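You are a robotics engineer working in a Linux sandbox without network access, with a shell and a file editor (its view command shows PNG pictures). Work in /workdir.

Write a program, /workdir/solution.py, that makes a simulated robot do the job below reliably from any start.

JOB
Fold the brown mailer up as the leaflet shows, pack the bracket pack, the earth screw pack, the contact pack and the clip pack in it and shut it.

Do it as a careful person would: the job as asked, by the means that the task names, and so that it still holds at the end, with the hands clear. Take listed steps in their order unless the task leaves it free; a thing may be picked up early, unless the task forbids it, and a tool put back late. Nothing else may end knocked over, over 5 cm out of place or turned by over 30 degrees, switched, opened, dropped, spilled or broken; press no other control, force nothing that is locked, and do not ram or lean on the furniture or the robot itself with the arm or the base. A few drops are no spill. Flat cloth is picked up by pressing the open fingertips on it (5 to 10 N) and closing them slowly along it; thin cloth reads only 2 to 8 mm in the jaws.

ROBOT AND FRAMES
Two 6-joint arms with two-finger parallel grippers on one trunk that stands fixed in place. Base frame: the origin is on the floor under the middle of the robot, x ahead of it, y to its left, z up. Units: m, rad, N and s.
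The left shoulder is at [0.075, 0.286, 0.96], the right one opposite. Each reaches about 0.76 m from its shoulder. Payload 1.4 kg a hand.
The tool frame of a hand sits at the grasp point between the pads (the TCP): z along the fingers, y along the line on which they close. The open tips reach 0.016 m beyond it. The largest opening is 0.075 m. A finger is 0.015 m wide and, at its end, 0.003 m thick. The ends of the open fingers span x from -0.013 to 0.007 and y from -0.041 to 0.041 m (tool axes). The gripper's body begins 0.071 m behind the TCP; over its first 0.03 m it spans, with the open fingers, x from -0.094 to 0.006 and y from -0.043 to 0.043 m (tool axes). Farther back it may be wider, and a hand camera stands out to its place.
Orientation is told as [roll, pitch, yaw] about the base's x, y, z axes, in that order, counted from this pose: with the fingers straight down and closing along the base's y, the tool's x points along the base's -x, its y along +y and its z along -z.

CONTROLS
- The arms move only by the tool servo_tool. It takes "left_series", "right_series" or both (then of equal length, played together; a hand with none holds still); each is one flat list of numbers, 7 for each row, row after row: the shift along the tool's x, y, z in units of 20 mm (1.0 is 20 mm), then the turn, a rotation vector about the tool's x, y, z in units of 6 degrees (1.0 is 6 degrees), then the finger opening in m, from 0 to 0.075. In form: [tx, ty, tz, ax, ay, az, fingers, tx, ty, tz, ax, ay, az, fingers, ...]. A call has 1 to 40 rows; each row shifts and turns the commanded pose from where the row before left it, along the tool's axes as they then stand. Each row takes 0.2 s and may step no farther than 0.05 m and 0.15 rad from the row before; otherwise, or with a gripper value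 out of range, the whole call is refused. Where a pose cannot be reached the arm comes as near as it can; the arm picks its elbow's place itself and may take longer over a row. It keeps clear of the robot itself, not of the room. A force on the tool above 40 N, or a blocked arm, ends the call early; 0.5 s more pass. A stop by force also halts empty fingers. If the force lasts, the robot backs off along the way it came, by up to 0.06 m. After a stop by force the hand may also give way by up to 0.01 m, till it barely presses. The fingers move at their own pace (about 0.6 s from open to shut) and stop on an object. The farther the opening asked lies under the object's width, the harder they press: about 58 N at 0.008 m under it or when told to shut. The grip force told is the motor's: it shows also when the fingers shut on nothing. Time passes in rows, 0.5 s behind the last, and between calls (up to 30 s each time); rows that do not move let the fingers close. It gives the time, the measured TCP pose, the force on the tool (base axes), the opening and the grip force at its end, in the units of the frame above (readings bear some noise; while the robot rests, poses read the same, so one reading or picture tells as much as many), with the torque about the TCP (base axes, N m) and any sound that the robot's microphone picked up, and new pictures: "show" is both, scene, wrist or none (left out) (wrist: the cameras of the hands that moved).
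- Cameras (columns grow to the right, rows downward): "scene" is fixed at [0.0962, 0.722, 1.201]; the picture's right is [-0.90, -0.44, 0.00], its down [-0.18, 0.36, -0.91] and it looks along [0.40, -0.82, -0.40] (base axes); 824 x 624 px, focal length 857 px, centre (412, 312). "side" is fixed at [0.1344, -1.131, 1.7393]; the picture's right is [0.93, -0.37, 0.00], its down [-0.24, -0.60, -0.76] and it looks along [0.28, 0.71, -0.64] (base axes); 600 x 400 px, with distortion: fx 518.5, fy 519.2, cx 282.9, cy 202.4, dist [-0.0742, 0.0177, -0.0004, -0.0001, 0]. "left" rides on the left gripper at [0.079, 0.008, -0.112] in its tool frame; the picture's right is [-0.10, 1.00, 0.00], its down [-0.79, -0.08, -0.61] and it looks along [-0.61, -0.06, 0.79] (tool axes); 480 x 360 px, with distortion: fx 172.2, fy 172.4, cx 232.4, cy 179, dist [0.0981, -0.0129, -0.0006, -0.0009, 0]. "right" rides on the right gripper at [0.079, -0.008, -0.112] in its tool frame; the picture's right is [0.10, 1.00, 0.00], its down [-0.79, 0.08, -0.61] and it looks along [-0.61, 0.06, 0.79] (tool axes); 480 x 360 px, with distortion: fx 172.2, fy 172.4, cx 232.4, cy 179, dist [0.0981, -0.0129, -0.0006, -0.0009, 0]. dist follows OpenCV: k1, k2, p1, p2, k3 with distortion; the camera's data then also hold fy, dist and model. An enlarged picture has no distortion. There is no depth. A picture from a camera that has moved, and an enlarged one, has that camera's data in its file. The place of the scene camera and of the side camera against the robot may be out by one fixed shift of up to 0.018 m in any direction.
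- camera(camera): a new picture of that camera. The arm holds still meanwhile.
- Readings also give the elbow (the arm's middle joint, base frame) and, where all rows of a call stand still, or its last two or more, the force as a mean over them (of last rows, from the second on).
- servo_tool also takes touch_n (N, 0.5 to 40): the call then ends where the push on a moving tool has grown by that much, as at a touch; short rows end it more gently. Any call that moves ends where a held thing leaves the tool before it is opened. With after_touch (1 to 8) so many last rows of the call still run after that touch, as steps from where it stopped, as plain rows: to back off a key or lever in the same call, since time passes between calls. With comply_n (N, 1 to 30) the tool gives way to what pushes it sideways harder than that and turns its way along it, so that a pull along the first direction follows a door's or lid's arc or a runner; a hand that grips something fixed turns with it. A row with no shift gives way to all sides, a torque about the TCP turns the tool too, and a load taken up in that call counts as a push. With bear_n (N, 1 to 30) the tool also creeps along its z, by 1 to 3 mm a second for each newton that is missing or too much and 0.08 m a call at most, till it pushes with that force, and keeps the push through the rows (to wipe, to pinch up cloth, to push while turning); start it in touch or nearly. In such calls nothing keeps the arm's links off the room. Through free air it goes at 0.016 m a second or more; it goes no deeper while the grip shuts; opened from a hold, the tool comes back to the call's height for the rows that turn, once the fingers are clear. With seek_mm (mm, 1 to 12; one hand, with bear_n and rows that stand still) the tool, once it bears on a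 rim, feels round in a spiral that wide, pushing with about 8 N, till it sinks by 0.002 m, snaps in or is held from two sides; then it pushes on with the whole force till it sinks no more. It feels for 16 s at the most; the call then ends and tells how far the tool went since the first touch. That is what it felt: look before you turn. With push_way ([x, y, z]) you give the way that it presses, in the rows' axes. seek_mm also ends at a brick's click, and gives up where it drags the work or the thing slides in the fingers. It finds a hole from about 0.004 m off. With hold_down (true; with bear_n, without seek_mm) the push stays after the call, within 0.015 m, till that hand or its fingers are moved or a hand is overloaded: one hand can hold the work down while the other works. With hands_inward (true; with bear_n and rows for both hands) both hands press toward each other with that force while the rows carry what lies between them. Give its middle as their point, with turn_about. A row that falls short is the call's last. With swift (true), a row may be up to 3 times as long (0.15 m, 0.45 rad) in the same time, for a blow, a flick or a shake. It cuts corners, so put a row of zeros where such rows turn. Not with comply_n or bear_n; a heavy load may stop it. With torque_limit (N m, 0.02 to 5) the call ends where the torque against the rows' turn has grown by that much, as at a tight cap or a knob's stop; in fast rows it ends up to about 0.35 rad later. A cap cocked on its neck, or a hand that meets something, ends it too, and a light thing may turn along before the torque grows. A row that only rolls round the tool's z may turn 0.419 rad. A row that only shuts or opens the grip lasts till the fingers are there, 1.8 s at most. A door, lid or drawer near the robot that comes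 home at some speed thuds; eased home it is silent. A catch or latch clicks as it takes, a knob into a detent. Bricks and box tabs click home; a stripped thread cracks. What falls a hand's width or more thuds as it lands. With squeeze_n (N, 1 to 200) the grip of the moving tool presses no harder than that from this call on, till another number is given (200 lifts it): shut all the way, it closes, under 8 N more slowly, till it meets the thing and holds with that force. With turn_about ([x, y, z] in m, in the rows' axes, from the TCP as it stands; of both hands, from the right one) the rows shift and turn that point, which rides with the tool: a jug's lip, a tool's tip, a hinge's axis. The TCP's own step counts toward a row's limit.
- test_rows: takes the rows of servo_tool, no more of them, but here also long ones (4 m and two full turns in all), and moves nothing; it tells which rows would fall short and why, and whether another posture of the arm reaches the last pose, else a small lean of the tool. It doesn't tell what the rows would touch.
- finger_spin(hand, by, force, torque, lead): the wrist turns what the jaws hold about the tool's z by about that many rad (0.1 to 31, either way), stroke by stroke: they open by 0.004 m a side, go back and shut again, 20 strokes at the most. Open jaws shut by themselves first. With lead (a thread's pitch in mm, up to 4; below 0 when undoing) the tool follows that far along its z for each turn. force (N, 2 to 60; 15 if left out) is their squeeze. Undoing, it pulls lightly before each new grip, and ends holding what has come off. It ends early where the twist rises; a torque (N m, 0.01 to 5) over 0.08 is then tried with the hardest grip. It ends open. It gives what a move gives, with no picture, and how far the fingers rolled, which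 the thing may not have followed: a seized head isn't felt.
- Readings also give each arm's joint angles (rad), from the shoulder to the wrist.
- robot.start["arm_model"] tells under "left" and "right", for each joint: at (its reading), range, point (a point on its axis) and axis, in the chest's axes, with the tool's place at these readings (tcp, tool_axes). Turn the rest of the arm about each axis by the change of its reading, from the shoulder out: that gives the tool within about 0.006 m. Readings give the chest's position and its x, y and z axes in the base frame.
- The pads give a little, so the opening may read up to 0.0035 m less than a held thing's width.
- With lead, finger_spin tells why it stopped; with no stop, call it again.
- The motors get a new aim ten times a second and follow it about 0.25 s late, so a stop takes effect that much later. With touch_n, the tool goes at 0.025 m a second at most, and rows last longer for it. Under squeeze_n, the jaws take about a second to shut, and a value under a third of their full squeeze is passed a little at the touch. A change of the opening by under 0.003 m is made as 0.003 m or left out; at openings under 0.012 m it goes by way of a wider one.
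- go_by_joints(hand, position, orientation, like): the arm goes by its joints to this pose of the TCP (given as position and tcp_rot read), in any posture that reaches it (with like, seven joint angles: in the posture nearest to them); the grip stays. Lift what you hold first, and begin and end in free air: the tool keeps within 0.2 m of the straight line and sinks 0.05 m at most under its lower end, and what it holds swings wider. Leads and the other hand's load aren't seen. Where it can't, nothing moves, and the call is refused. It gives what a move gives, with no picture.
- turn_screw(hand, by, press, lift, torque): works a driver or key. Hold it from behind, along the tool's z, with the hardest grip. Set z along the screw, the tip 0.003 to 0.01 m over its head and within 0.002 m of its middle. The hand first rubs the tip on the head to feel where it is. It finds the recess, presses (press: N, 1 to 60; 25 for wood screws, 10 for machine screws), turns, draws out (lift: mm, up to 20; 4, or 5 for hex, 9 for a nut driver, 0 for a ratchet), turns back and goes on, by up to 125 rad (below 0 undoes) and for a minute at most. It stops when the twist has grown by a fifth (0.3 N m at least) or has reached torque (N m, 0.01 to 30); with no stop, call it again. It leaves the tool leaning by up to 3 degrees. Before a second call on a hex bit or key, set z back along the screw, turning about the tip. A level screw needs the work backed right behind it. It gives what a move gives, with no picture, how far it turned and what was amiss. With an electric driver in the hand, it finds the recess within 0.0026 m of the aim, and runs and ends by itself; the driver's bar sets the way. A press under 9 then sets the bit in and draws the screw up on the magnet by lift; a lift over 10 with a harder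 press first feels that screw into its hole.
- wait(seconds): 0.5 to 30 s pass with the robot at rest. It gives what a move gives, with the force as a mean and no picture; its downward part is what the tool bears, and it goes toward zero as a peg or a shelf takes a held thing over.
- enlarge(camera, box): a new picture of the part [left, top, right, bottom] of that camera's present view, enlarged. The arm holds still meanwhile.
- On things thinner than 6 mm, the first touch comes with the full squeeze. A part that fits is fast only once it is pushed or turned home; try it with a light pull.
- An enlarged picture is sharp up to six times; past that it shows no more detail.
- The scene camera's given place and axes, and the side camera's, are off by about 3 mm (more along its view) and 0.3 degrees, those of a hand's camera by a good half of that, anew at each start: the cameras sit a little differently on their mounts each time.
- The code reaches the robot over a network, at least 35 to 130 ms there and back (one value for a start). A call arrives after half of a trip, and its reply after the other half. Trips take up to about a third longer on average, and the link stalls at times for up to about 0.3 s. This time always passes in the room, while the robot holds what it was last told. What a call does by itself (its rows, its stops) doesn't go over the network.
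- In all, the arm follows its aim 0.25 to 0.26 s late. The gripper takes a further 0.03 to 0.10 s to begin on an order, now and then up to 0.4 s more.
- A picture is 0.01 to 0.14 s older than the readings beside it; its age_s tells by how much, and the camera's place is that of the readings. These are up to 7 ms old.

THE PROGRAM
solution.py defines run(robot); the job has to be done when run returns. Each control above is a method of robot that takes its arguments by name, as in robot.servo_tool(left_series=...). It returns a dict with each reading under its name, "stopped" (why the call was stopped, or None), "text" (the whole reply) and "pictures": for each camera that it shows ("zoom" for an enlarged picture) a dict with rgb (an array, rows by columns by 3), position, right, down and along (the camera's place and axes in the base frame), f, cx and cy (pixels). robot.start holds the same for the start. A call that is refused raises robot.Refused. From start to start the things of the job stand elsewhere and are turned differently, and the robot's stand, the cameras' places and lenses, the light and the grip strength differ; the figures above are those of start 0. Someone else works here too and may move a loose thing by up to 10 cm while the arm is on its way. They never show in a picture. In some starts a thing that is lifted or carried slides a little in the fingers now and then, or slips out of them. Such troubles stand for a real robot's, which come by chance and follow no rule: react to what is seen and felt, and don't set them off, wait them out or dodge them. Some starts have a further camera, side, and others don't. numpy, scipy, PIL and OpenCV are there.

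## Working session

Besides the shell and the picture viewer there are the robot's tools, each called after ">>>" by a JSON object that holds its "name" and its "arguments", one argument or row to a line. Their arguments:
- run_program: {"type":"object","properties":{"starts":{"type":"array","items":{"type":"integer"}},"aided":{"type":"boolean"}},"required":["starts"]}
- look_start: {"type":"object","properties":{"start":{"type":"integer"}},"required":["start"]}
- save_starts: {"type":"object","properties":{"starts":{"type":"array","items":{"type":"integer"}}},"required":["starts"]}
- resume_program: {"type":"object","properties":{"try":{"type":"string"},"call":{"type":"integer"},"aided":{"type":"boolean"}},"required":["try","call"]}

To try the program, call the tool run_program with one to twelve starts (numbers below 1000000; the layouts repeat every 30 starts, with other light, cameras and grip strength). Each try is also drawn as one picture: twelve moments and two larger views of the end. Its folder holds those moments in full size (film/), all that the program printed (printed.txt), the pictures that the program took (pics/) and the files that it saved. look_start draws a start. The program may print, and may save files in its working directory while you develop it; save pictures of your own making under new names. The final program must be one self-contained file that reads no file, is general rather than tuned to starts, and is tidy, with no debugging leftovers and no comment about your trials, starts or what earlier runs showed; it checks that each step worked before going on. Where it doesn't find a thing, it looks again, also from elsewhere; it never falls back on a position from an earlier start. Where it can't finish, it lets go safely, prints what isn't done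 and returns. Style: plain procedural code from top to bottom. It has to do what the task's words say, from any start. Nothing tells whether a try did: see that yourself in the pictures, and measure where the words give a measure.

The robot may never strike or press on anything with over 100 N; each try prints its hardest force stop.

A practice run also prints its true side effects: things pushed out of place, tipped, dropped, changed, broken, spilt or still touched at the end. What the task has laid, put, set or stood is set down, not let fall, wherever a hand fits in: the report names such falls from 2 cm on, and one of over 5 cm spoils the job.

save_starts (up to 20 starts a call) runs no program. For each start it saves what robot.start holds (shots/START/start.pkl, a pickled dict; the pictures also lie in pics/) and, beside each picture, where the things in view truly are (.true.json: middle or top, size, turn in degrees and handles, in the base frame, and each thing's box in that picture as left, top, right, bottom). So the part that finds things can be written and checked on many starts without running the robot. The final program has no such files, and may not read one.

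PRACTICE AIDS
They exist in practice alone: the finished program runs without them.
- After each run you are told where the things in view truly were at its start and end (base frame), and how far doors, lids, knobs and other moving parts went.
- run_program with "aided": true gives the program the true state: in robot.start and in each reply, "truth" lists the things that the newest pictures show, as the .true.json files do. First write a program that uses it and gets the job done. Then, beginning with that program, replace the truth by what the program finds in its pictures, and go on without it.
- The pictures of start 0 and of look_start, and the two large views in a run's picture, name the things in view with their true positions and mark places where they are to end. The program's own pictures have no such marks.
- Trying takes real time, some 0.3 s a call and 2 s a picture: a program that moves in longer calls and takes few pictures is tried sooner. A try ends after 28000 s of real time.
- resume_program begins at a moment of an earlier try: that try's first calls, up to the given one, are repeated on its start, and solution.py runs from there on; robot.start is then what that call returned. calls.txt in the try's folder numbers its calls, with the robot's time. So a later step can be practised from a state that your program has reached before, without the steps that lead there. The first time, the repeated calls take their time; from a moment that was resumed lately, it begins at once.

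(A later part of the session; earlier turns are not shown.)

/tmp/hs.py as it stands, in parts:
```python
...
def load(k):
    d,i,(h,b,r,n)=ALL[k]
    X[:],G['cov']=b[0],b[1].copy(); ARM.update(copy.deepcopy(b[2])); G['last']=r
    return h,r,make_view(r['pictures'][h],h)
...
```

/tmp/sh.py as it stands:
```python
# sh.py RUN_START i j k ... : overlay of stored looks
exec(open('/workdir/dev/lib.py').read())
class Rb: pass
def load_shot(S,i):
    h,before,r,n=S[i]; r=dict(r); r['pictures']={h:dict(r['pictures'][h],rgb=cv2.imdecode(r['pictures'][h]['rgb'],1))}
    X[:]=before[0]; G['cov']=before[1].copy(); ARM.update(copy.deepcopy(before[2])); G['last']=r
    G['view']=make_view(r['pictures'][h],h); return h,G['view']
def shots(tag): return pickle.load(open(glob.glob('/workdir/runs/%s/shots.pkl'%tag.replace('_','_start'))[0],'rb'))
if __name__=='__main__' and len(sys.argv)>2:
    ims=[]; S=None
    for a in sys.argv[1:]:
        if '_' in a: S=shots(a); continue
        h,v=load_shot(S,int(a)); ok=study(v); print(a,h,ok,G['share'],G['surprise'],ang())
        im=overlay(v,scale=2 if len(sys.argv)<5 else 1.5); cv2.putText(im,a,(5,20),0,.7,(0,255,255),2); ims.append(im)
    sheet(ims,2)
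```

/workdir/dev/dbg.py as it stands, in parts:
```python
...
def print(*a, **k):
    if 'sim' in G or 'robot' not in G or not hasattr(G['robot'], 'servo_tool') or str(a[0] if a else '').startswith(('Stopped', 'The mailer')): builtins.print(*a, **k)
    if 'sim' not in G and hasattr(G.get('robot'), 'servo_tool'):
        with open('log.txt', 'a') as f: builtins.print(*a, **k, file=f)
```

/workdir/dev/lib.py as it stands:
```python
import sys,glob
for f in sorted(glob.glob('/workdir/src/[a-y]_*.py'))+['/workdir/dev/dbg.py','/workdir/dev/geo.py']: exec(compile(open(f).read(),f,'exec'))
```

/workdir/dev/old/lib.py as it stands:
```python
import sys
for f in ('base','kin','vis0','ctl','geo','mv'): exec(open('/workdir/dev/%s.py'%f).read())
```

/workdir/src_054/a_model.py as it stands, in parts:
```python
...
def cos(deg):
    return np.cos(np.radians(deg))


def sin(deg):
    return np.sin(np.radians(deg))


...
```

```bash
cd /workdir && cat src/f_lid.py src/g_run.py; cat dev/mk.py; cat dev/dbg.py
```

```text
# ---------------------------------------------------------------- the lid

AT_LID = (-70, 120, 200), (-10, -42, -10)


def on_panel(h, name, point, folds):
    """A point of the flat blank (z up from the card's middle) in the box frame, mirrored for the right hand."""
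    x, mirror = X.copy(), np.array([1, SIDE[h], 1])
    for crease, deg in folds.items():
        x[CREASE[crease]] = np.radians(deg)
    R, t = frames(x)[name]
    return mirror * to_box(R @ (mirror * point) / 1000 + t)


def crease_tuck(h):
    """Takes the tuck flap by its side edge and twists it forward, which bends the lid back."""
    start, bent = angle('lid'), angle('tuck flap')

    def at(lid, deg, w, y=62.0):
        twist = min(angle('back wall') + lid + deg, 162 - 0.45 * max(lid, 0))
        R = box_axes() @ ry(-twist) @ rz(-18 * SIDE[h]) @ rx(-90 * SIDE[h]) @ DOWN
        return spot(h, on_panel(h, 'tuck flap', (276, y, 0), {'lid': lid, 'tuck flap': deg}), R, w)

    reach(h, spot(h, (0, 220, 230), (-50, -10, 0), 0.06), at(start, bent, 0.06, 150), at(start, bent, 0.06, 120))
    go(h, at(start, bent, 0.06), step=0.015)
    go(h, at(start, bent, 0), still=4, squeeze_n=25)
    note('pinch', h)
    go(h, *[at(lid, bent, 0) for lid in np.linspace(start, min(start, 0), 5)], step=0.015)
    for lid, deg in ((-10, 25), (-24, 55), (-36, 85), (-44, 112)):
        go(h, at(lid, max(deg, bent), 0), step=0.015, turn=0.1)
        note(deg, h)
    go(h, at(-28, 85, 0), at(-15, 60, 0), step=0.015, turn=0.1)
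    go(h, at(-15, 58, 0.035), still=2, squeeze_n=200)
    go(h, at(-15, 58, 0.035, 150), at(-5, 15, 0.035, 190), spot(h, (40, 220, 220), (-50, -10, -20), 0.035))
    note('done', h)
    expect('lid', -10, 8)
    expect('tuck flap', 50, 12)
    peek(h, *AT_LID)


def fold_tuck(h='left'):
    hold_for(h, on_side_wall, TURNED_LEFT)
    go(OTHER[h], on_side_wall(OTHER[h], down=12))
    for _ in range(3):
        crease_tuck(h)
        if angle('tuck flap') > 30:
            leave_wall(OTHER[h], on_side_wall)
            park(OTHER[h])
            return
    raise Stuck('the tuck flap does not stay bent')


def fold_wing(h, goal=166):
    """The front finger swings a wing round its crease, while the jaws close and pinch it towards the lid."""
    name = h + ' lid wing'
    start = angle(name)

    def at(deg, gap=0.0, force=0.0):
        folds = {name: deg, 'lid': angle('lid') + 2.5 * force * cos(deg)}
        point, below = (on_panel(h, name, (193, 133, z), folds) for z in (-1.5, -2.5))
        normal = below - point
        R = rz(SIDE[h] * np.interp(deg, (0, 130), (16, 4))) @ pitched(h, -angle('lid'), -75, -90)
        w = np.interp(deg, (85, 140, 180), (OPEN, 0.034, 0.002))
        return spot(h, point + (gap - 1.2 * force + np.interp(deg, (20, 70), (4, 1.5))) * normal, R, w, -1, -force * normal)

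    side = box_axes()[:, 1] * SIDE[h]
    first = at(start, 12)
    reach(h, spot(h, (40, 230, 180), (-45, -10, -60), OPEN), (first[0] + 0.03 * side, *first[1:]), first)
    note('behind', h, -1)
    for part in np.array_split(np.arange(start, goal, 6), 4):
        go(h, *[at(deg, 0, np.interp(deg, (135, 150), (2.2, 0))) for deg in part], step=0.012, squeeze_n=15)
        note('%.0f' % part[-1], h, -1)
    go(h, at(goal), still=12)
    note('pinch', h, -1)
    go(h, *[at(deg, 2) for deg in np.arange(goal - 5, 125, -5)])
    note('open', h, -1)
    go(h, *[at(deg, 2) for deg in np.arange(125, 86, -5)])
    note('open', h, -1)
    go(h, (aim(h)[0] + 0.06 * side, first[1], OPEN, NO_PUSH))
    note('done', h, -1)
    go(h, spot(h, (40, 230, 180), (-45, -10, -60), OPEN))


def fold_wings():
    for h, place in (('right', TURNED_RIGHT), ('left', (0.425, -0.03, 2))):
        name = h + ' lid wing'
        hold_for(h, on_side_wall, place)
        go(OTHER[h], on_side_wall(OTHER[h], down=12))
        for goal in (166, 170, 173, 175):
            fold_wing(h, goal)
            expect(name, 94, 8)
            expect('lid', angle('lid'), 4)
            expect('tuck flap', min(angle('tuck flap'), 46), 6)
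            peek(h, *AT_LID)
            if angle(name) > 86:
                break
        leave_wall(OTHER[h], on_side_wall)
        if angle(name) < 80:
            raise Stuck(f'the {name} does not stay in')


def shut_lid(h):
    """One finger brings the lid down while the other bends the tuck flap in behind the front wall."""
    def on_lid(lid, theta, w, push=(0, 0, 0), gap=0.0, y=55.0, radius=79):
        slant = np.interp(theta, (15, 50, 85), (-5, 8, 32))
        R = box_axes() @ rx(SIDE[h] * np.interp(theta, (15, 85), (14, 0))) @ ry(-theta) @ rz(-SIDE[h] * slant) @ rx(-90 * SIDE[h]) @ DOWN
        point = to_world(on_panel(h, 'lid', (124.6 + radius, y, -1.5 - gap), {'lid': lid}) * (1, SIDE[h], 1))
        return point - R @ (0.004, SIDE[h] * w / 2, 0.014), R, w, np.r_[box_axes() @ push, 0]

    def astride(lid, tuck, force=2.3, **more):
        bend = 2.5 * np.clip((tuck - start) / 50, 0, 1)
        push = -force * np.array([cos(lid), 0, sin(lid)]) - bend * np.array([cos(lid + tuck), 0, sin(lid + tuck)])
        return on_lid(lid, lid + tuck / 2, min(OPEN, 0.082 * cos(tuck / 2) + 0.003 * sin(tuck / 2)), push, **more)

    lid, start = angle('lid'), angle('tuck flap')
    reach(h, spot(h, (40, 230, 200), (-50, -10, 0), OPEN), astride(lid, start - 6, 0, gap=28, y=130))
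    go(h, astride(lid, start - 6, 0, gap=28), step=0.015)
    note('astride', h)
    go(h, *[astride(deg, start) for deg in np.linspace(lid, 38, 6)], step=0.012)
    note('lowered', h)
    steps = (39, 70), (40, 88), (42, 104), (45, 115), (52, 115), (58, 115), (63, 114), (68, 113)
    follow(h, [astride(*step) for step in steps], limit=10, step=0.008, tries=3)
    note('in', h)
    go(h, on_lid(70, 112, 0.056, (-1, 0, -4)), on_lid(72, 98, 0.068, (-1, 0, -5)), still=1, step=0.008, unload=True)
    note('open', h)
    go(h, on_lid(80, 85, 0.068, (-1, 0, -6)), on_lid(90, 80, 0.068, (0, 0, -6)), step=0.008)
    note('down', h)
    go(h, on_lid(90, 80, 0.068, (0, 0, -13)), still=3)
    note('press', h)
    go(h, on_lid(90, 80, 0.068, gap=10), on_lid(90, 80, 0.068, gap=70, y=130))
    note('free', h)


def shut_mailer(h='left'):
    o = OTHER[h]
    for _ in range(4):
        park(h)
        peek(o, *BESIDE)
        press_side_wall(o)
        peek(h, *BESIDE)
        if angle('lid') > 25:
            crease_tuck(h)
        shut_lid(h)
        let_go(o, 0.08)
        park(o)
        expect('lid', 88, 25)
        expect('tuck flap', 88, 15)
        peek(h, *BESIDE)
        if angle('lid') > 84:
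            park(h)
            return
    raise Stuck('the lid does not stay shut')


# ---------------------------------------------------------------- the job

def prepare():
    clear_work_area()
    x = max(0.372, G['front'] + 0.16)
    drag_blank(x, np.interp(x, (0.38, 0.41), (0, 0.02)), np.interp(x, (0.41, 0.47), (14, 22)))
    clear_work_area()


def give_up():
    """Opens the hands where they are and lifts them clear."""
    for h in HANDS:
        ARM[h].update(q=motor(h), load=np.zeros(6))
        go(h, (*aim(h), min(OPEN, opening(h) + 0.02), NO_PUSH), still=3)
        let_go(h, 0.08, 0.04)
        park(h)


STEPS = [('finding the mailer and the packs', survey), ('making room', prepare), ('folding the front wall', fold_front_wall),
         ('folding the back wall', fold_back_wall), ('folding the right ears', fold_right_ears),
         ('folding the left ears', fold_left_ears), ('folding the left side', fold_left_side), ('folding the right side', fold_right_side),
         ('creasing the tuck flap', fold_tuck), ('packing', pack_all), ('folding the wings', fold_wings), ('shutting the lid', shut_mailer)]


def run(robot):
    begin(robot)
    for i, (_, step) in enumerate(STEPS):
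        try:
            step()
            mark(step.__name__)
        except (Stuck, robot.Refused) as trouble:
            give_up()
            print(f'Stopped: {trouble}. Not done:', ', '.join(what for what, _ in STEPS[i:]))
            return
    print('The mailer is folded, packed and shut.')
# mk.py FIRST:LAST [run mark]   or   mk.py EXP [run mark]
import sys,pickle,base64,glob
s=''.join(open(f).read() for f in sorted(glob.glob('/workdir/src/[a-y]_*.py'))+['/workdir/dev/dbg.py'])
if ':' in sys.argv[1]: s+='\ndef run(robot): run_steps(robot,%r,%r)\n'%tuple(sys.argv[1].split(':'))
else: s+=open('/workdir/dev/'+sys.argv[1]+'.py').read()
if len(sys.argv)>2:
    d=(glob.glob('/workdir/runs/%03d_*'%int(sys.argv[2])) if sys.argv[2].isdigit() else glob.glob('/workdir/runs/'+sys.argv[2]))[0]
    m=pickle.load(open(d+'/marks.pkl','rb'))[sys.argv[3]]
    s+='\nSTATE=%r\n'%base64.b64encode(pickle.dumps(m)); print(d,m[0])
open('/workdir/solution.py','w').write(s)
# dev helpers (not in the final program)
import pickle, os, copy
np.set_printoptions(precision=4, suppress=True, linewidth=170)
def overlay(view, x=None, scale=2):
    x = X if x is None else x
    im = np.clip(view['rgb'][..., ::-1] * 200, 0, 255).astype(np.uint8); im[view['hidden'], 0] = 160
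    im = cv2.resize(im, None, fx=scale, fy=scale, interpolation=cv2.INTER_CUBIC)
    uv, d = edge_pixels(view, x, EDGE_PANEL, EDGE_POINT)
    for u in uv[d > .03]: cv2.circle(im, tuple(int(v) for v in np.clip((u + .5) * scale, -99, 9999)), 1, (0, 0, 255), -1)
    for u in find_edges(view, x, 3)[3]: cv2.circle(im, tuple(int(v) for v in (u + .5) * scale), 1, (0, 255, 0), -1)
    return im
def sheet(ims, cols, path='/tmp/l.png', width=None):
    ims = list(ims); ims += [ims[0] * 0] * (-len(ims) % cols)
    im = np.vstack([np.hstack(ims[i:i + cols]) for i in range(0, len(ims), cols)])
    if width: im = cv2.resize(im, None, fx=width / im.shape[1], fy=width / im.shape[1], interpolation=cv2.INTER_AREA)
    cv2.imwrite(path, im)
def truth(r=None):
    return {t['name'].replace('brown mailer ', ''): t for t in (r or G['last']).get('truth', [])}
def true_box(r=None):
    m = truth(r)['brown mailer']
    return np.array([*m['centre'][:2], np.radians((m['yaw'] + 270) % 360 - 180)])
def short_name(n):
    return ''.join(w[:1] if i < len(n.split()) - 1 else w[:2] for i, w in enumerate(n.split()))
def ang(r=None):
    T = {n: t for n, t in truth(r).items() if not G.get('hide') or not any(k in n for k in G['hide'])}; m = T.get('brown mailer', {})
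    return ' '.join(short_name(n) + '=%.0f' % t['now'] for n, t in sorted(T.items()) if 'now' in t and abs(t['now']) > G.get('min', 1.5)) + (' | %.0f %.0f %.0f a%.0f t%.0f' % (*(np.array(m['centre']) * 1000 - [0, 0, 741]), m['yaw'] + 90, m['tilt']) if m else '')
def note(tag, h=None, finger=0):
    if h is None: print(tag, ang()); return
    print(tag, h[0], tip_place(h, finger).round(1), 'e', ((where(h)[0] - aim(h)[0]) @ box_axes() * 1000).round().astype(int), 'w%.1f' % (1000 * G['last'][h + '_gripper_width']), ang(), extra())
    if 'sim' in G: G['sim'].snap(tag)
    elif G.get('film'): call('camera', camera=G['film'])
def extra():
    s = ''
    if G.get('short', 0) > 1e-3: s += ' SHORT %.0f' % (G['short'] * 1000)
    if G.get('stop'): s += ' STOP ' + ' '.join(l for l in G['stop'].split('\n') if not l.startswith(('left', 'right', 't:', 'chest', 'truth', 'stops so')))[:130]
    if G.get('sound'): s += ' SOUND ' + G['sound']
    if G.get('tight'): s += ' TIGHT ' + ' '.join('%s%d:%.2f' % (*k, v) for k, v in sorted(G.pop('tight').items()))
    G['short'] = 0; G['stop'] = G['sound'] = None
    return s + (' :: ' + G['sim'].news() if 'sim' in G else '')
_call = call
def call(name, **k):
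    r = _call(name, **k); G['n'] = G.get('n', 0) + 1
    for l in r['text'].split('\n'):
        if 'sound' in l.lower() or 'click' in l.lower() or 'thud' in l.lower(): G['sound'] = (G.get('sound') or '') + l[:120]
    for t in r.get('truth', []): G.setdefault('T', {})[t['name'].replace('brown mailer ', '')] = t
    return r
_command = command
def command(h):
    q = ARM[h]['q']; lo, hi = ARM[h]['range'].T
    for j, m in enumerate(np.minimum(q - lo, hi - q)):
        if m < (.6 if j == 2 else .16): G.setdefault('tight', {})[h[0], j + 1] = min(m, G.get('tight', {}).get((h[0], j + 1), 9))
    return _command(h)
_look = look
def look(h, *a, **k):
    if 'sim' in G:
        X[:3] = true_box(); G['view'] = None
        for n, t in truth().items():
            if n in CREASE: X[CREASE[n]] = np.radians(t['now'])
        return True
    p0 = to_box(where(h)[0]); before = copy.deepcopy((X, G['cov'], ARM)); sure = [n for n, i in CREASE.items() if G['cov'][i, i] < np.radians(3.5) ** 2]
    ok = _look(h, *a, **k); T = truth()
    r = {k: v for k, v in G['last'].items() if k != 'arm_model'}; r['pictures'] = {h: dict(r['pictures'][h], rgb=cv2.imencode('.png', r['pictures'][h]['rgb'])[1])}
    G.setdefault('shots', []).append((h, before, r, G['n']))
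    err = ((X[:3] - true_box()) * [1000, 1000, 57.3]).round() if 'brown mailer' in T else ''
    print(' look#%d' % (len(G['shots']) - 1), h[0], 'OK' if ok else 'FAILED', '%.2f %.0f' % (G['share'], G['surprise']), 'moved', (to_box(where(h)[0]) - p0).round(1), 'err', err,
          ' '.join('%s=%.0f/%s' % (short_name(n), angle(n), '%.0f' % T[n]['now'] if n in T else '?') for n in CREASE if n not in sure or abs(angle(n) - T.get(n, {}).get('now', angle(n))) > 3))
    return ok
_spot_pack, _is_packed, _table_front = spot_pack, is_packed, table_front
def spot_pack(name):
    t = truth().get(name)
    if 'sim' in G:
        yaw = PLACE.get(name, (0, 0, 0))[2]; PLACE[name] = np.array([*t['centre'][:2], yaw + wrapped(t['yaw'] - yaw, 180)]); return 1
    c = _spot_pack(name)
    if c and t and 'front' in G: print('  pack', name, '%.2f' % c, PLACE[name].round(3), 'err', ((PLACE[name][:2] - t['centre'][:2]) * 1000).round(), '%.0f' % wrapped(PLACE[name][2] - t['yaw'], 180))
    return c
def is_packed(name):
    t = truth().get(name)
    if 'sim' in G: return (abs(to_box(np.array(t['centre']))[:2]) < (56, 94)).all()
    c = _is_packed(name); print('  packed', name, c, t and (to_box(np.array(t['centre'])).round(), 'yaw %.0f' % wrapped(t['yaw'] - np.degrees(X[2]), 180), t.get('tilt'))); return c
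def table_front(view):
    f = G['FRONT'] if 'sim' in G else _table_front(view); print('  front %.3f' % f); return f
SKIP = ('robot', 'last', 'marks', 'sim', 'shots', 'view')
def mark(name):
    print('MARK', name, G.get('n'), 't=%.0f' % G['last']['t'], ang())
    if 'sim' in G: return
    G.setdefault('marks', {})[name] = copy.deepcopy((G['n'], X, ARM, PLACE, {k: v for k, v in G.items() if k not in SKIP}))
    pickle.dump(G['marks'], open('marks.pkl', 'wb'))
def restore(robot):
    import base64
    n, x, arm, place, g = pickle.loads(base64.b64decode(STATE))
    G.update(g, robot=robot, last=dict(robot.start)); ARM.update(arm); X[:] = x; PLACE.update(place)
def dump():
    if 'sim' not in G: pickle.dump(G.get('shots', []), open('shots.pkl', 'wb'))
def now(name): return G['T'][name]['now']
_settle = settle_command
def settle_command(h):
    if 'sim' in G: ARM[h]['sure'] = True; return
    p = where(h)[0]; _settle(h); print(' resync', h[0], ARM[h]['sure'], ((where(h)[0] - p) * 1000).round())


_run, _begin = run, begin
def run_steps(robot, first=None, last=None):
    global begin
    names = [f.__name__ for _, f in STEPS]
    STEPS[:] = STEPS[names.index(first) if first else 0:names.index(last) + 1 if last else None]
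    if 'STATE' in globals(): begin = restore
    elif 'sim' in G: begin = lambda r: None
    try: _run(robot)
    finally: dump()
import builtins
def print(*a, **k):
    if 'sim' in G or 'robot' not in G or not hasattr(G['robot'], 'servo_tool') or str(a[0] if a else '').startswith(('Stopped', 'The mailer')): builtins.print(*a, **k)
    if 'sim' not in G and hasattr(G.get('robot'), 'servo_tool'):
        with open('log.txt', 'a') as f: builtins.print(*a, **k, file=f)
```

```bash
cd /workdir && cat /tmp/lg.sh; cat /tmp/st.py; cat /tmp/pk.py; cat /tmp/clr.py; cat /tmp/mock.py; ls /tmp/*.py; ls dev; nproc
```

```text
#!/bin/bash
# lg.sh RUN_START from to
sed -n "/MARK $2/,/MARK $3/p" /workdir/runs/${1/_/_start}/log.txt | sed -E 's/ [lr](iwa|owa|wto|fea|bea)=[0-9\/]+//g; s/ +/ /g; s/ fwa=(88|89|90)//; s/ bwa=(88|89|90)//; s/; the commanded.*//' | cut -c1-170
# st.py RUN : one line per start
import sys,glob,re
for d in sorted(glob.glob('/workdir/runs/%03d_*'%int(sys.argv[1])),key=lambda d:int(d.split('start')[1])):
    try: L=open(d+'/log.txt').read().split('\n')
    except: print(d,'no log'); continue
    M=[l.split() for l in L if l.startswith('MARK')]; t=0; o=[]
    for m in M:
        if m[1] in ('front','forked'): continue
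        o.append('%s:%d'%(''.join(w[0] for w in m[1].split('_')),int(m[3][2:])-t)); t=int(m[3][2:])
    print(d.split('/')[-1],'F%d S%d'%(sum('FAILED' in l for l in L),sum('STOP' in l for l in L)),' '.join(o),'|',[l for l in L if l][-1][:70])
import sys; A=sys.argv[1:]; sys.argv=sys.argv[:1]
exec(open('/tmp/sh.py').read())
ims=[]
for a in A:
    if '_' in a: S=shots(a); continue
    h,v=load_shot(S,int(a)); study(v)
    im=np.clip(v['rgb'][...,::-1]*230,0,255).astype(np.uint8); im=cv2.resize(im,None,fx=1.5,fy=1.5,interpolation=cv2.INTER_CUBIC)
    for n,c in zip(PACKS,((255,0,0),(0,255,0),(0,255,255),(255,0,255))):
        for p in blobs(v,PACKS[n]['hues']):
            hull=cv2.convexHull((p*1.5).astype(np.int32)); cv2.polylines(im,[hull],True,c,1)
            hs=v['hsv'][p[:,1],p[:,0]]; print(a,n,len(p),to_box(on_level(v,p.mean(0),TABLE+.018)).round(),np.median(hs,0).round(2))
    ims.append(im)
sheet(ims,2)
exec(open('/tmp/mock.py').read())
from scipy.spatial import ConvexHull
def cloud(names):
    F=frames(X); out={}
    for n in names:
        k=list(PANELS).index(n); R,t=F[n]
        g=np.array([(x,y,0) for x in np.arange(-124,305,3.) for y in np.arange(-236,237,3.)])/1000
        N,o=BOUNDS[k]; g=np.vstack([g[(g@N.T<o).all(1)],EDGE_POINT[EDGE_PANEL==k]]); out[n]=g@R.T+t
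    return out
def hand_eqs(h,w):
    parts=hand_parts(SIDE[h])+[cyl((-44,0,-137),(-44,0,-198),30)]+[p*[1,s,1]+[0,s*w*500,0] for p in GFINGER[1:] for s in (1,-1)]
    return parts,[ConvexHull(p).equations for p in parts]
_E={}
def clear(h,wp,C):
    p,R,w,_=wp
    if (h,round(w,3)) not in _E: _E[h,round(w,3)]=hand_eqs(h,w)
    parts,E=_E[h,round(w,3)]; out={}
    for n,P in C.items():
        L=(P-p)@R*1000; d=[(L@e[:,:3].T+e[:,3]).max(1).min()-1.5 for e in E]; out[n]=(min(d),int(np.argmin(d)))
    out['table']=(min(((q/1000@R.T+p)[:,2].min()-TABLE)*1000 for q in parts),0)
    return out
# kinematic mock: checks joint margins / reach / room along the planned waypoints
exec(open('/workdir/dev/lib.py').read())
class Rb: Refused=KeyError
rb=Rb(); rb.start=pickle.load(open('/workdir/shots/20/start.pkl','rb'))
ST={}; TAG=['']
def mock_send(commands,**k):
    for h in commands:
        a=ARM[h]; a['cmd']=commands[h][-1][:2]; p,R=fk(h,a['q'])
        G['last'].update({h+'_position':list(p),h+'_tcp_rot':list(Rotation.from_matrix(R@DOWN).as_euler('xyz')),h+'_joint angles':list(np.insert(a['q'],2,0)),h+'_gripper_width':max(a['w'],G.get('minw',.003))})
    G['rows']=G.get('rows',0)+max(map(len,commands.values()))+3
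    return True
send=mock_send
def command(h):
    a=ARM[h]; q=a['q']; lo,hi=a['range'].T; m=np.minimum(q-lo,hi-q)-(0,0,.3,0,0,0); s=ST.setdefault((TAG[0],h[0]),{})
    P=np.vstack([p for k,p in pieces(h,q,a['w']) if k>1]); P=np.vstack([P]+[(p[:len(p)//2]+p[len(p)//2:])/2 for k,p in pieces(h,q,a['w']) if k in(2,3)]); x,y,z=P.T; wall=G['front']+.55
    def low(k,v,e=''):
        if v<s.get(k,(9,))[0]: s[k]=(v,e)
    low('J',m.min(),m.argmin()+1); low('short',-G.get('short',0)); G['short']=0
    low('slab',np.hypot(np.maximum(x-.16,0),np.maximum(abs(z-.85)-.03,0)).min()); low('wall',(wall-x).min())
    low('leaf',np.max([wall-.18+.25*(z-TABLE)-x,y+.12,z-1.03],0).min()); o=abs(y)>.3
    if o.any(): low('side',z[o].min()-TABLE-.024)
    return (*fk(h,q),a['w'])
def call(n,**k): return G['last']
def note(*a): pass
def mark(*a): pass
def look(h,**k): return True
def settle_command(h): ARM[h]['sure']=True
def learn(h): pass
def reset(front,box,folds={}):
    G.clear(); ST.clear(); begin(rb); PLAY[:]=0; G['front']=front; X[:3]=box[0],box[1],np.radians(box[2]); TAG[0]='-'
    for n,a in folds.items(): X[CREASE[n]]=np.radians(a)
    go_both({h:[parked(h)] for h in HANDS}); ST.clear()
def report(pre=''):
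    for (t,h),s in ST.items():
        bad=[('J%d %.2f'%(s['J'][1],s['J'][0]),s['J'][0]<.2),('short %.0f'%(-1e3*s['short'][0]),s['short'][0]<-.001)]+[('%s %.0f'%(k,1e3*s[k][0]),s[k][0]<.03) for k in ('slab','wall','leaf','side') if k in s]
        if any(b for _,b in bad): print(pre,t,h,', '.join(w for w,b in bad if b))
    ST.clear()
def do(tag,f,*a,**k): TAG[0]=tag; return f(*a,**k)
/tmp/a.py
/tmp/b.py
/tmp/c.py
/tmp/c1.py
/tmp/c2.py
/tmp/c3.py
/tmp/c4.py
/tmp/clr.py
/tmp/col.py
/tmp/d.py
/tmp/e.py
/tmp/f.py
/tmp/g.py
/tmp/g1.py
/tmp/g2.py
/tmp/geo.py
/tmp/h.py
/tmp/hs.py
/tmp/i.py
/tmp/lay.py
/tmp/lf.py
/tmp/m1.py
/tmp/m10.py
/tmp/m11.py
/tmp/m12.py
/tmp/m13.py
/tmp/m14.py
/tmp/m15.py
/tmp/m2.py
/tmp/m3.py
/tmp/m4.py
/tmp/m5.py
/tmp/m6.py
/tmp/m7.py
/tmp/m8.py
/tmp/m9.py
/tmp/mock.py
/tmp/mont.py
/tmp/o.py
/tmp/o1.py
/tmp/pk.py
/tmp/q.py
/tmp/r.py
/tmp/r1.py
/tmp/sh.py
/tmp/shots.py
/tmp/st.py
/tmp/t.py
/tmp/t0.py
/tmp/t1.py
/tmp/t2.py
/tmp/t3.py
/tmp/t4.py
/tmp/t5.py
/tmp/top.py
dbg.py
e13.py
e14.py
e15.py
e16.py
e17.py
e18.py
e19.py
e20.py
e21.py
e22.py
e23.py
e24.py
e25.py
e26.py
e27.py
e28.py
e29.py
e30.py
e31.py
e32.py
e33.py
e34.py
geo.py
lib.py
mk.py
mont.py
old
opt.py
osim.py
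2
```

```bash
cd /workdir && bash /tmp/lg.sh 058_28 fold_wings shut_mailer | cut -c1-230; echo ======; bash /tmp/lg.sh 058_40 fold_wings shut_mailer | cut -c1-230
```

```text
MARK fold_wings 606 t=1200 llwi=103 li=-12 rlwi=93 tfl=47 | 422 -33 0 a0 t0
 look#86 r OK 0.75 0 moved [ 0.6 0.6 -0.1] err [ 4. 1. -0.]
pressed r [ -6.6 103.9 60.5] e [-2 -1 -5] w9.3 li=-12 rlwi=93 tfl=47 | 422 -33 0 a0 t0 
 look#87 l OK 0.81 1 moved [-1.1 -1. 0.1] err [ 5. 2. -0.]
astride l [107.2 44.7 174.4] e [-2 -1 2] w74.7 llwi=103 li=-12 rlwi=93 tfl=47 | 422 -33 0 a0 t0 
lowered l [-10.2 48.4 152.2] e [ 0 -2 0] w74.7 llwi=103 li=34 rlwi=93 tfl=56 | 422 -33 0 a0 t0 
follow 1.4 l [-22. 49.1 139.6] e [-9 -2 -4] w69.8 llwi=103 li=43 rlwi=93 tfl=60 | 422 -33 0 a0 t0 
follow 2.5 l [-21.8 51.1 138.4] e [-9 0 -5] w69.8 llwi=103 li=44 rlwi=93 tfl=61 | 422 -33 0 a0 t0 
follow 3.5 l [-21. 51.9 138.2] e [-8 1 -5] w69.8 llwi=103 li=44 rlwi=93 tfl=62 | 422 -33 0 a0 t0 
follow 3.2 l [-15.3 51.7 139.4] e [-3 1 3] w61.1 llwi=103 li=41 rlwi=93 tfl=82 | 422 -33 0 a0 t0 
follow 3.4 l [-13.6 51.7 136.6] e [-1 1 1] w61.1 llwi=103 li=42 rlwi=93 tfl=88 | 422 -33 0 a0 t0 
follow 4.3 l [-16.7 52.6 129.3] e [-5 2 0] w52.7 llwi=103 li=46 rlwi=93 tfl=100 | 422 -33 0 a0 t0 
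follow 4.4 l [-10.6 51.8 128.9] e [1 1 0] w52.7 llwi=103 li=45 rlwi=93 tfl=111 | 422 -33 0 a0 t0 
follow 4.7 l [-11.6 49.9 125.5] e [ 0 -1 2] w47.4 llwi=103 li=44 rlwi=93 tfl=115 | 423 -33 0 a0 t0 
follow 5.3 l [-17.9 49.7 116.5] e [ 0 -1 3] w47.4 llwi=103 li=50 rlwi=93 tfl=115 | 423 -33 0 a0 t0 
follow 5.6 l [-22.1 49.6 108.2] e [ 0 -1 2] w47.4 llwi=103 li=56 rlwi=93 tfl=115 | 423 -33 0 a-1 t0 
follow 5.4 l [-25.7 49.8 98.5] e [ 1 -1 1] w47.7 llwi=103 li=62 rlwi=93 tfl=115 | 423 -33 0 a-1 t0 
follow 4.4 l [-27.8 49.9 90.2] e [ 1 -1 1] w47.7 llwi=103 rlwi=93 tfl=115 | 423 -33 0 a-1 t0 TIGHT l3:0.55
in l [-27.8 49.9 90.2] e [ 1 -1 1] w47.7 llwi=103 rlwi=93 tfl=115 | 423 -33 0 a-1 t0 
open l [-48.6 55.2 83.5] e [ -6 4 -11] w68.2 llwi=103 rlwi=93 tfl=67 | 424 -33 0 a-1 t0 
down l [-33.9 49.7 80.7] e [13 -2 1] w67.9 llwi=103 rlwi=93 | 424 -33 0 a-1 t0 
press l [-30.9 50.4 77.1] e [16 -1 -3] w67.9 llwi=103 rlwi=93 | 424 -33 0 a-1 t0 
free l [-39.6 124.9 149.7] e [ 4 -1 0] w67.9 llwi=103 li=50 rlwi=93 | 424 -33 0 a-1 t0 
 resync l True [ 0. 2. -1.]
 look#88 l OK 0.81 1 moved [ 1.4 -2.1 -0.4] err [2. 4. 1.] bwa=87/91 li=54/50 tfl=53/55 llwi=81/103
 resync r True [ 6. 1. -0.]
 look#89 r OK 0.87 2 moved [5.1 4.3 0.4] err [ 0. -1. -0.] bwa=87/91 li=54/50
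pressed r [ -7. 103.4 60.2] e [-2 0 -5] w9.3 bwa=91 li=50 rlwi=93 tfl=55 | 424 -33 0 a-1 t0 STOP stopped in row 8 (right hand): the held thing left the tool
 look#90 l OK 0.77 2 moved [-1. -3.8 0.1] err [3. 3. 0.] bwa=87/91 li=54/50
pinch l [-51.9 59.2 154.8] e [ 9 -3 20] w2.8 llwi=103 li=59 rlwi=93 | 429 -34 0 a-3 t0 TIGHT l3:0.29
25 l [ 62.6 54.8 213.1] e [-7 -7 4] w2.5 llwi=103 li=-3 rlwi=93 tfl=45 | 429 -34 0 a-3 t0 TIGHT l3:0.35
55 l [ 95.7 53.3 211.4] e [-7 -9 8] w2.5 llwi=103 li=-16 rlwi=93 tfl=47 | 429 -34 0 a-3 t0 
85 l [108.6 55. 195.2] e [-7 -7 11] w2.5 llwi=103 li=-27 rlwi=93 tfl=75 | 429 -34 0 a-3 t0 
112 l [116.4 54.2 174.5] e [-5 -8 11] w2.5 llwi=103 li=-36 rlwi=93 tfl=104 | 429 -34 0 a-3 t0 
done l [ 41.5 219.8 226. ] e [1 0 3] w35.7 llwi=103 li=-5 rlwi=93 | 429 -34 0 a-3 t0 
 look#91 l OK 0.83 5 moved [-9.9 -1. -0.3] err [3. 2. 0.] li=-2/-5 tfl=46/? llwi=81/103
astride l [ 91.3 44.4 169.8] e [-3 -1 -8] w75.0 llwi=103 li=-5 rlwi=93 tfl=47 | 429 -34 0 a-3 t0 
lowered l [-13.1 49.5 147.6] e [-2 -1 -5] w75.0 llwi=103 li=39 rlwi=93 tfl=47 | 429 -34 0 a-3 t0 
follow 2.1 l [-22.3 49.6 134.9] e [-8 -2 -8] w69.1 llwi=103 li=47 rlwi=93 tfl=56 | 429 -34 0 a-3 t0 
follow 3.1 l [-20.8 51.4 137.5] e [-7 0 -5] w69.1 llwi=103 li=46 rlwi=93 tfl=58 | 429 -34 0 a-3 t0 
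follow 4.0 l [-19.6 52.7 137.5] e [-6 2 -5] w69.1 llwi=103 li=46 rlwi=93 tfl=58 | 429 -34 0 a-3 t0 
follow 3.3 l [-16. 50.9 140.5] e [-3 0 4] w61.4 llwi=103 li=44 rlwi=93 tfl=74 | 429 -34 0 a-3 t0 
follow 3.2 l [-15.1 51.5 139. ] e [-3 1 3] w61.4 llwi=103 li=44 rlwi=93 tfl=76 | 429 -34 0 a-3 t0 
follow 3.9 l [-19. 51.8 128.1] e [-7 1 -1] w53.6 llwi=103 li=49 rlwi=93 tfl=91 | 429 -34 0 a-3 t0 
follow 4.3 l [-13.9 52.1 127.4] e [-2 1 -2] w53.6 llwi=103 li=49 rlwi=93 tfl=100 | 429 -34 0 a-3 t0 
follow 4.7 l [-13.3 50.8 124.9] e [-2 0 2] w46.8 llwi=103 li=51 rlwi=93 tfl=108 | 431 -34 0 a-5 t0 
follow 4.1 l [-17. 50.8 113.5] e [1 0 0] w46.8 llwi=103 li=57 rlwi=93 tfl=113 | 431 -34 0 a-5 t0 
follow 2.8 l [-13.7 50.1 111.8] e [ 9 -1 6] w46.8 llwi=103 li=55 rlwi=93 tfl=115 | 435 -34 0 a-6 t0 
follow 2.2 l [-14.4 49.2 111.8] e [ 8 -2 6] w46.8 llwi=103 li=55 rlwi=93 tfl=115 | 435 -34 0 a-6 t0 
follow 2.6 l [-14.5 49.8 111.3] e [ 8 -1 6] w46.8 llwi=103 li=55 rlwi=93 tfl=115 | 435 -34 0 a-6 t0 
follow 1.3 l [-20.6 50.4 104.3] e [ 6 -1 7] w47.1 llwi=103 li=58 rlwi=93 tfl=112 | 435 -34 0 a-6 t0 
follow 0.5 l [-21.3 50. 103.6] e [ 5 -1 6] w47.1 llwi=103 li=58 rlwi=93 tfl=112 | 435 -34 0 a-6 t0 
follow 0.9 l [-22.2 50. 101.3] e [ 4 -1 4] w47.1 llwi=103 li=60 rlwi=93 tfl=112 | 435 -34 0 a-6 t0 
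follow 1.2 l [-28.6 51.2 88.3] e [ 1 0 -1] w47.1 llwi=103 rlwi=93 tfl=106 | 435 -34 0 a-6 t0 
in l [-28.6 51.2 88.3] e [ 1 0 -1] w47.1 llwi=103 rlwi=93 tfl=106 | 435 -34 0 a-6 t0 
open l [-48. 57.1 83. ] e [ -5 6 -11] w68.2 llwi=103 rlwi=93 tfl=98 | 435 -34 0 a-6 t0 
down l [-44.5 53.8 74.6] e [ 3 3 -5] w68.2 llwi=103 rlwi=93 | 435 -34 0 a-6 t0 
press l [-45. 54.6 72.5] e [ 2 3 -7] w67.9 llwi=103 rlwi=93 | 435 -34 0 a-6 t0 
free l [-43.1 127.2 145.9] e [ 1 1 -4] w68.2 li=91 rlwi=93 tfl=88 | 435 -34 0 a-6 t0 
 resync l True [-0. 2. -2.]
 look#92 l OK 0.84 2 moved [-14.6 -6.8 0.5] err [2. 4. 0.] bwa=87/91 li=93/91 tfl=84/88 llwi=81/103
MARK shut_mailer 693 t=1353 rlwi=93 | 435 -34 0 a-6 t0
======
MARK fold_wings 559 t=1068 llwi=103 li=-15 rlwi=94 tfl=40 | 424 -43 0 a-1 t0
 look#77 r OK 0.73 1 moved [ 1.3 -3.4 0.2] err [ 3. 6. -1.]
pressed r [ -3.8 103.1 66.6] e [1 0 1] w8.1 li=-15 rlwi=94 tfl=40 | 424 -42 0 a-1 t0 
 look#78 l OK 0.80 1 moved [ 2.4 2. -0. ] err [ 2. 3. -0.]
astride l [116.4 43.4 174.4] e [-1 -2 5] w75.0 llwi=103 li=-15 rlwi=94 tfl=40 | 424 -42 0 a-1 t0 
lowered l [ -9.8 47.9 155.7] e [ 0 -2 2] w75.0 llwi=103 li=30 rlwi=94 tfl=59 | 420 -39 0 a1 t0 
follow 1.8 l [-24.8 47.3 140.1] e [-11 -4 -3] w69.1 llwi=103 li=41 rlwi=94 tfl=66 | 419 -39 0 a1 t0 
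follow 3.3 l [-23.8 50. 137.6] e [-10 -1 -5] w69.4 llwi=103 li=42 rlwi=94 tfl=69 | 419 -39 0 a1 t0 
follow 4.3 l [-22.8 51.8 137.4] e [-9 1 -5] w69.4 llwi=103 li=42 rlwi=94 tfl=70 | 419 -39 0 a1 t0 
follow 3.5 l [-13.8 52. 141.6] e [-1 1 6] w61.4 llwi=103 li=38 rlwi=94 tfl=92 | 419 -39 0 a1 t0 
follow 3.6 l [-13.2 52. 137.8] e [0 1 2] w61.4 llwi=103 li=39 rlwi=94 tfl=97 | 419 -39 0 a1 t0 
follow 4.6 l [-17.4 52.4 128.8] e [-5 1 0] w53.3 llwi=103 li=45 rlwi=94 tfl=108 | 419 -39 0 a1 t0 
follow 5.2 l [-13.9 52. 129. ] e [-2 1 0] w53.3 llwi=103 li=44 rlwi=94 tfl=115 | 419 -39 0 a1 t0 
follow 6.0 l [-15.4 51.3 121.3] e [-3 0 -2] w48.0 llwi=103 li=48 rlwi=94 tfl=115 | 423 -39 1 a-1 t0 
follow 5.9 l [-14.3 50.5 116.5] e [4 0 3] w48.0 llwi=103 li=51 rlwi=94 tfl=115 | 427 -38 0 a-3 t0 
follow 5.4 l [-14.6 50.3 116.4] e [ 4 -1 3] w48.0 llwi=103 li=51 rlwi=94 tfl=115 | 427 -38 0 a-3 t0 
follow 4.9 l [-14.6 50.6 116.3] e [4 0 3] w48.0 llwi=103 li=51 rlwi=94 tfl=115 | 427 -38 0 a-3 t0 
follow 5.0 l [-18.9 50.3 108.9] e [4 0 3] w48.0 llwi=103 li=56 rlwi=94 tfl=115 | 427 -38 0 a-3 t0 
follow 3.1 l [-20.1 50.4 104.6] e [ 3 -1 0] w47.4 llwi=103 li=59 rlwi=94 tfl=115 | 427 -38 0 a-3 t0 
follow 2.2 l [-21. 50.5 100.3] e [ 5 -1 4] w46.8 llwi=103 li=61 rlwi=94 tfl=114 | 430 -39 0 a-4 t0 
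follow 1.4 l [-21. 50.7 99.3] e [6 0 2] w47.1 llwi=103 li=62 rlwi=94 tfl=114 | 430 -39 0 a-4 t0 
follow 2.6 l [-21.4 50.6 99.2] e [5 0 2] w47.1 llwi=103 li=62 rlwi=94 tfl=114 | 430 -39 0 a-4 t0 
follow 0.6 l [-25.9 50.8 94.1] e [4 0 5] w47.1 llwi=103 li=64 rlwi=94 tfl=113 | 430 -39 0 a-4 t0 TIGHT l3:0.55
follow 0.4 l [-26.7 50.7 92.4] e [3 0 4] w47.1 llwi=103 li=65 rlwi=94 tfl=112 | 430 -39 0 a-4 t0 TIGHT l3:0.55
follow 1.0 l [-27.2 50.4 92.2] e [ 2 -1 3] w47.1 llwi=103 li=65 rlwi=94 tfl=112 | 430 -39 0 a-4 t0 TIGHT l3:0.55
in l [-27.2 50.4 92.2] e [ 2 -1 3] w47.1 llwi=103 li=65 rlwi=94 tfl=112 | 430 -39 0 a-4 t0 
open l [-48. 54.5 83.8] e [ -5 4 -11] w68.2 llwi=103 rlwi=94 tfl=98 | 430 -38 0 a-4 t0 
down l [-41.3 52.9 75.3] e [ 6 2 -4] w68.2 llwi=103 rlwi=94 | 430 -38 0 a-4 t0 
press l [-41. 53.1 73.2] e [ 6 2 -6] w67.9 llwi=103 rlwi=94 | 430 -38 0 a-4 t0 
free l [-37.4 125.6 152.3] e [7 0 2] w68.2 li=91 rlwi=94 tfl=89 | 430 -38 0 a-4 t0 
 look#79 l OK 0.86 12 moved [-9.9 -8.5 -0.2] err [-0. 5. 1.]/91 li=90/91 tfl=82/89 llwi=81/103
MARK shut_mailer 598 t=1129 rlwi=94 | 430 -38 0 a-4 t0
```

```bash
cd /workdir && cat /tmp/sh.py; cat > /tmp/pp.py <<'E'
import pickle,glob,sys,numpy as np
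for a in sys.argv[1:]:
    S=pickle.load(open('/workdir/runs/%s/shots.pkl'%a.replace('_','_start'),'rb')); last=None
    for i,(h,b,r,n) in enumerate(S):
        T={t['name']:t for t in r.get('truth',[])}
        if 'brown mailer' not in T: continue
        m=T['brown mailer']; y=np.radians(m['yaw']+90); R=np.array([[np.cos(y),-np.sin(y)],[np.sin(y),np.cos(y)]])
        o={}
        for k in ('bracket pack','earth screw pack','contact pack','clip pack'):
            if k in T:
                p=(np.array(T[k]['centre'][:2])-m['centre'][:2])@R*1000
                if abs(p[0])<70 and abs(p[1])<100 and i>40: o[k[:3]]=(round(p[0]),round(p[1]),round((T[k]['yaw']-m['yaw'])%180-90))
        if o and o!=last: print(a,i,n,o)
        last=o
E
python /tmp/pp.py 058_35 058_36 058_28 058_31 058_40 | cut -c1-150
```

```text
# sh.py RUN_START i j k ... : overlay of stored looks
exec(open('/workdir/dev/lib.py').read())
class Rb: pass
def load_shot(S,i):
    h,before,r,n=S[i]; r=dict(r); r['pictures']={h:dict(r['pictures'][h],rgb=cv2.imdecode(r['pictures'][h]['rgb'],1))}
    X[:]=before[0]; G['cov']=before[1].copy(); ARM.update(copy.deepcopy(before[2])); G['last']=r
    G['view']=make_view(r['pictures'][h],h); return h,G['view']
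def shots(tag): return pickle.load(open(glob.glob('/workdir/runs/%s/shots.pkl'%tag.replace('_','_start'))[0],'rb'))
if __name__=='__main__' and len(sys.argv)>2:
    ims=[]; S=None
    for a in sys.argv[1:]:
        if '_' in a: S=shots(a); continue
        h,v=load_shot(S,int(a)); ok=study(v); print(a,h,ok,G['share'],G['surprise'],ang())
        im=overlay(v,scale=2 if len(sys.argv)<5 else 1.5); cv2.putText(im,a,(5,20),0,.7,(0,255,255),2); ims.append(im)
    sheet(ims,2)
058_35 59 437 {'bra': (27, 5, -90)}
058_35 62 457 {'bra': (27, 5, -89), 'ear': (-25, 51, 0)}
058_35 65 475 {'bra': (27, 5, -89), 'ear': (-25, 51, 0), 'con': (-23, -3, 1)}
058_35 68 492 {'bra': (27, 5, -89), 'ear': (-25, 51, 0), 'con': (-23, -3, 1), 'cli': (-20, -52, 1)}
058_35 70 502 {'bra': (28, 4, -90), 'ear': (-24, 52, 0), 'con': (-23, -3, 0), 'cli': (-20, -52, 0)}
058_35 71 515 {'bra': (28, 5, -90), 'ear': (-24, 51, 0), 'con': (-23, -2, 0), 'cli': (-20, -50, 0)}
058_35 72 527 {'bra': (28, 5, -90), 'ear': (-25, 51, 0), 'con': (-23, -3, 0), 'cli': (-20, -51, 0)}
058_35 73 533 {'bra': (28, 4, -90), 'ear': (-25, 51, 0), 'con': (-23, -3, 0), 'cli': (-19, -52, 0)}
058_35 74 543 {'bra': (26, 6, -89), 'ear': (-27, 52, 0), 'con': (-24, -3, 1), 'cli': (-21, -51, 1)}
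058_35 75 556 {'bra': (27, 6, -89), 'ear': (-27, 53, 0), 'con': (-24, -2, 0), 'cli': (-20, -50, 0)}
058_35 76 568 {'bra': (27, 6, -89), 'ear': (-26, 52, 0), 'con': (-24, -2, 0), 'cli': (-20, -50, 0)}
058_35 77 580 {'bra': (26, 6, -89), 'ear': (-27, 53, 0), 'con': (-24, -2, 0), 'cli': (-20, -50, 1)}
058_35 78 592 {'bra': (27, 6, -89), 'ear': (-27, 53, 0), 'con': (-24, -2, 0), 'cli': (-20, -50, 1)}
058_35 79 598 {'bra': (26, 6, -89), 'ear': (-27, 52, 0), 'con': (-24, -2, 0), 'cli': (-21, -50, 0)}
058_35 81 632 {'bra': (25, 5, -88), 'ear': (-29, 51, 1), 'con': (-26, -3, 1), 'cli': (-21, -51, 1)}
058_35 84 655 {'bra': (26, 6, -89), 'ear': (-28, 52, 0), 'con': (-25, -3, 1), 'cli': (-21, -51, 0)}
058_35 85 688 {'bra': (25, 5, -88), 'ear': (-31, 51, 1), 'con': (-27, -3, 1), 'cli': (-22, -51, 0)}
058_36 61 448 {'bra': (33, 3, -88)}
058_36 64 465 {'bra': (33, 2, -88), 'ear': (-23, 51, 2)}
058_36 67 486 {'bra': (33, 2, -88), 'ear': (-23, 51, 2), 'con': (-17, -2, 1)}
058_36 70 503 {'bra': (33, 2, -88), 'ear': (-24, 51, 2), 'con': (-17, -2, 1), 'cli': (-26, -53, 1)}
058_36 72 513 {'bra': (32, 2, -88), 'ear': (-23, 52, 1), 'con': (-17, -2, 0), 'cli': (-27, -52, 0)}
058_36 73 526 {'bra': (33, 3, -88), 'ear': (-22, 52, 1), 'con': (-16, -1, 0), 'cli': (-26, -51, 0)}
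058_36 74 538 {'bra': (34, 3, -87), 'ear': (-23, 52, 2), 'con': (-16, -1, 1), 'cli': (-25, -51, 1)}
058_36 75 544 {'bra': (33, 3, -87), 'ear': (-24, 52, 2), 'con': (-17, -2, 1), 'cli': (-26, -51, 1)}
058_36 76 553 {'bra': (34, 3, -88), 'ear': (-24, 52, 2), 'con': (-17, -1, 1), 'cli': (-26, -51, 0)}
058_36 78 578 {'bra': (35, 3, -88), 'ear': (-23, 52, 2), 'con': (-17, -1, 1), 'cli': (-26, -51, 0)}
058_36 79 590 {'bra': (34, 3, -88), 'ear': (-24, 52, 1), 'con': (-17, -1, 1), 'cli': (-26, -51, 0)}
058_36 80 602 {'bra': (34, 2, -88), 'ear': (-23, 52, 1), 'con': (-17, -1, 0), 'cli': (-26, -51, 0)}
058_28 67 464 {'bra': (36, 1, 89)}
058_28 70 481 {'bra': (36, 1, 89), 'ear': (-23, 50, 0)}
058_28 73 499 {'bra': (36, 1, 89), 'ear': (-23, 50, 0), 'con': (-20, -2, -1)}
058_28 76 518 {'bra': (36, 1, 89), 'ear': (-23, 50, 0), 'con': (-20, -2, -1), 'cli': (-21, -51, 0)}
058_28 78 528 {'bra': (36, 1, 89), 'ear': (-23, 51, 0), 'con': (-19, -1, -1), 'cli': (-21, -50, -1)}
058_28 79 541 {'bra': (36, 2, 89), 'ear': (-23, 51, 0), 'con': (-19, -1, -1), 'cli': (-20, -50, 0)}
058_28 81 554 {'bra': (36, 2, 89), 'ear': (-23, 51, 0), 'con': (-20, -1, -1), 'cli': (-21, -50, -1)}
058_28 82 567 {'bra': (36, 2, -90), 'ear': (-24, 51, 0), 'con': (-20, -1, 0), 'cli': (-21, -51, 0)}
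058_28 84 591 {'bra': (36, 2, 89), 'ear': (-24, 51, 0), 'con': (-20, -1, 0), 'cli': (-21, -51, 0)}
058_28 86 609 {'bra': (36, 2, 89), 'ear': (-24, 51, 0), 'con': (-20, -1, -1), 'cli': (-21, -51, 0)}
058_28 88 640 {'bra': (35, 3, -90), 'ear': (-25, 52, 1), 'con': (-21, -1, 0), 'cli': (-21, -50, 0)}
058_28 91 663 {'bra': (35, 2, 89), 'ear': (-25, 51, 0), 'con': (-21, -1, -1), 'cli': (-21, -51, -1)}
058_28 92 692 {'bra': (34, 2, -90), 'ear': (-27, 52, 0), 'con': (-22, -1, 0), 'cli': (-22, -51, -1)}
058_31 64 499 {'bra': (34, -1, 89)}
058_31 67 516 {'bra': (34, -1, 89), 'ear': (-18, 51, 0)}
058_31 72 552 {'bra': (34, -1, 89), 'ear': (-18, 51, 0), 'con': (-22, -2, 0)}
058_31 75 570 {'bra': (34, -1, 89), 'ear': (-18, 51, 0), 'con': (-22, -2, 0), 'cli': (-24, -49, 0)}
058_31 77 580 {'bra': (33, -1, 89), 'ear': (-19, 52, 1), 'con': (-23, -2, 1), 'cli': (-23, -50, 1)}
058_31 78 593 {'bra': (33, -2, 89), 'ear': (-19, 52, 1), 'con': (-23, -3, 1), 'cli': (-23, -50, 1)}
058_31 79 599 {'bra': (34, -1, -90), 'ear': (-19, 52, 1), 'con': (-22, -1, 1), 'cli': (-23, -49, 1)}
058_31 80 605 {'bra': (34, -1, 89), 'ear': (-18, 52, 0), 'con': (-23, -2, 0), 'cli': (-23, -49, 0)}
058_31 81 618 {'bra': (33, -1, -90), 'ear': (-20, 51, 1), 'con': (-23, -3, 1), 'cli': (-23, -50, 1)}
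058_31 82 630 {'bra': (33, 0, -90), 'ear': (-20, 52, 1), 'con': (-23, -2, 1), 'cli': (-23, -49, 1)}
058_31 83 636 {'bra': (34, -1, 89), 'ear': (-19, 52, 1), 'con': (-23, -2, 1), 'cli': (-23, -49, 1)}
058_31 88 688 {'bra': (34, 0, -90), 'ear': (-20, 52, 1), 'con': (-23, -2, 1), 'cli': (-23, -49, 1)}
058_31 89 716 {'bra': (33, -1, -90), 'ear': (-21, 51, 1), 'con': (-24, -2, 1), 'cli': (-23, -49, 1)}
058_40 57 414 {'bra': (31, 1, -90)}
058_40 61 436 {'bra': (31, 1, -90), 'ear': (-21, 52, 0)}
058_40 64 454 {'bra': (31, 1, -90), 'ear': (-21, 52, 0), 'con': (-22, -2, 0)}
058_40 67 472 {'bra': (31, 1, -90), 'ear': (-21, 52, 0), 'con': (-22, -2, 0), 'cli': (-20, -50, 0)}
058_40 69 482 {'bra': (32, 0, -90), 'ear': (-20, 52, 0), 'con': (-21, -3, 0), 'cli': (-19, -51, 0)}
058_40 70 495 {'bra': (32, 1, -89), 'ear': (-20, 51, 1), 'con': (-20, -3, 0), 'cli': (-18, -50, 0)}
058_40 71 501 {'bra': (31, 1, -89), 'ear': (-21, 51, 1), 'con': (-21, -3, 0), 'cli': (-19, -50, 0)}
058_40 72 507 {'bra': (31, 1, -89), 'ear': (-21, 52, 1), 'con': (-21, -3, 0), 'cli': (-19, -50, 0)}
058_40 73 520 {'bra': (32, 2, -89), 'ear': (-21, 52, 1), 'con': (-21, -2, 0), 'cli': (-19, -50, 0)}
058_40 74 532 {'bra': (32, 2, -89), 'ear': (-20, 52, 1), 'con': (-21, -2, 0), 'cli': (-18, -50, 0)}
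058_40 75 544 {'bra': (32, 2, -89), 'ear': (-20, 53, 0), 'con': (-21, -2, 0), 'cli': (-18, -50, 0)}
058_40 76 556 {'bra': (32, 1, -89), 'ear': (-21, 52, 0), 'con': (-21, -2, 0), 'cli': (-18, -50, 0)}
058_40 77 562 {'bra': (32, 1, -89), 'ear': (-21, 52, 0), 'con': (-21, -3, 0), 'cli': (-19, -50, 0)}
058_40 78 567 {'bra': (32, 1, -89), 'ear': (-20, 52, 1), 'con': (-21, -3, 0), 'cli': (-18, -50, 0)}
058_40 79 597 {'bra': (31, 1, -89), 'ear': (-24, 51, 1), 'con': (-24, -4, 1), 'cli': (-20, -50, 1)}
```

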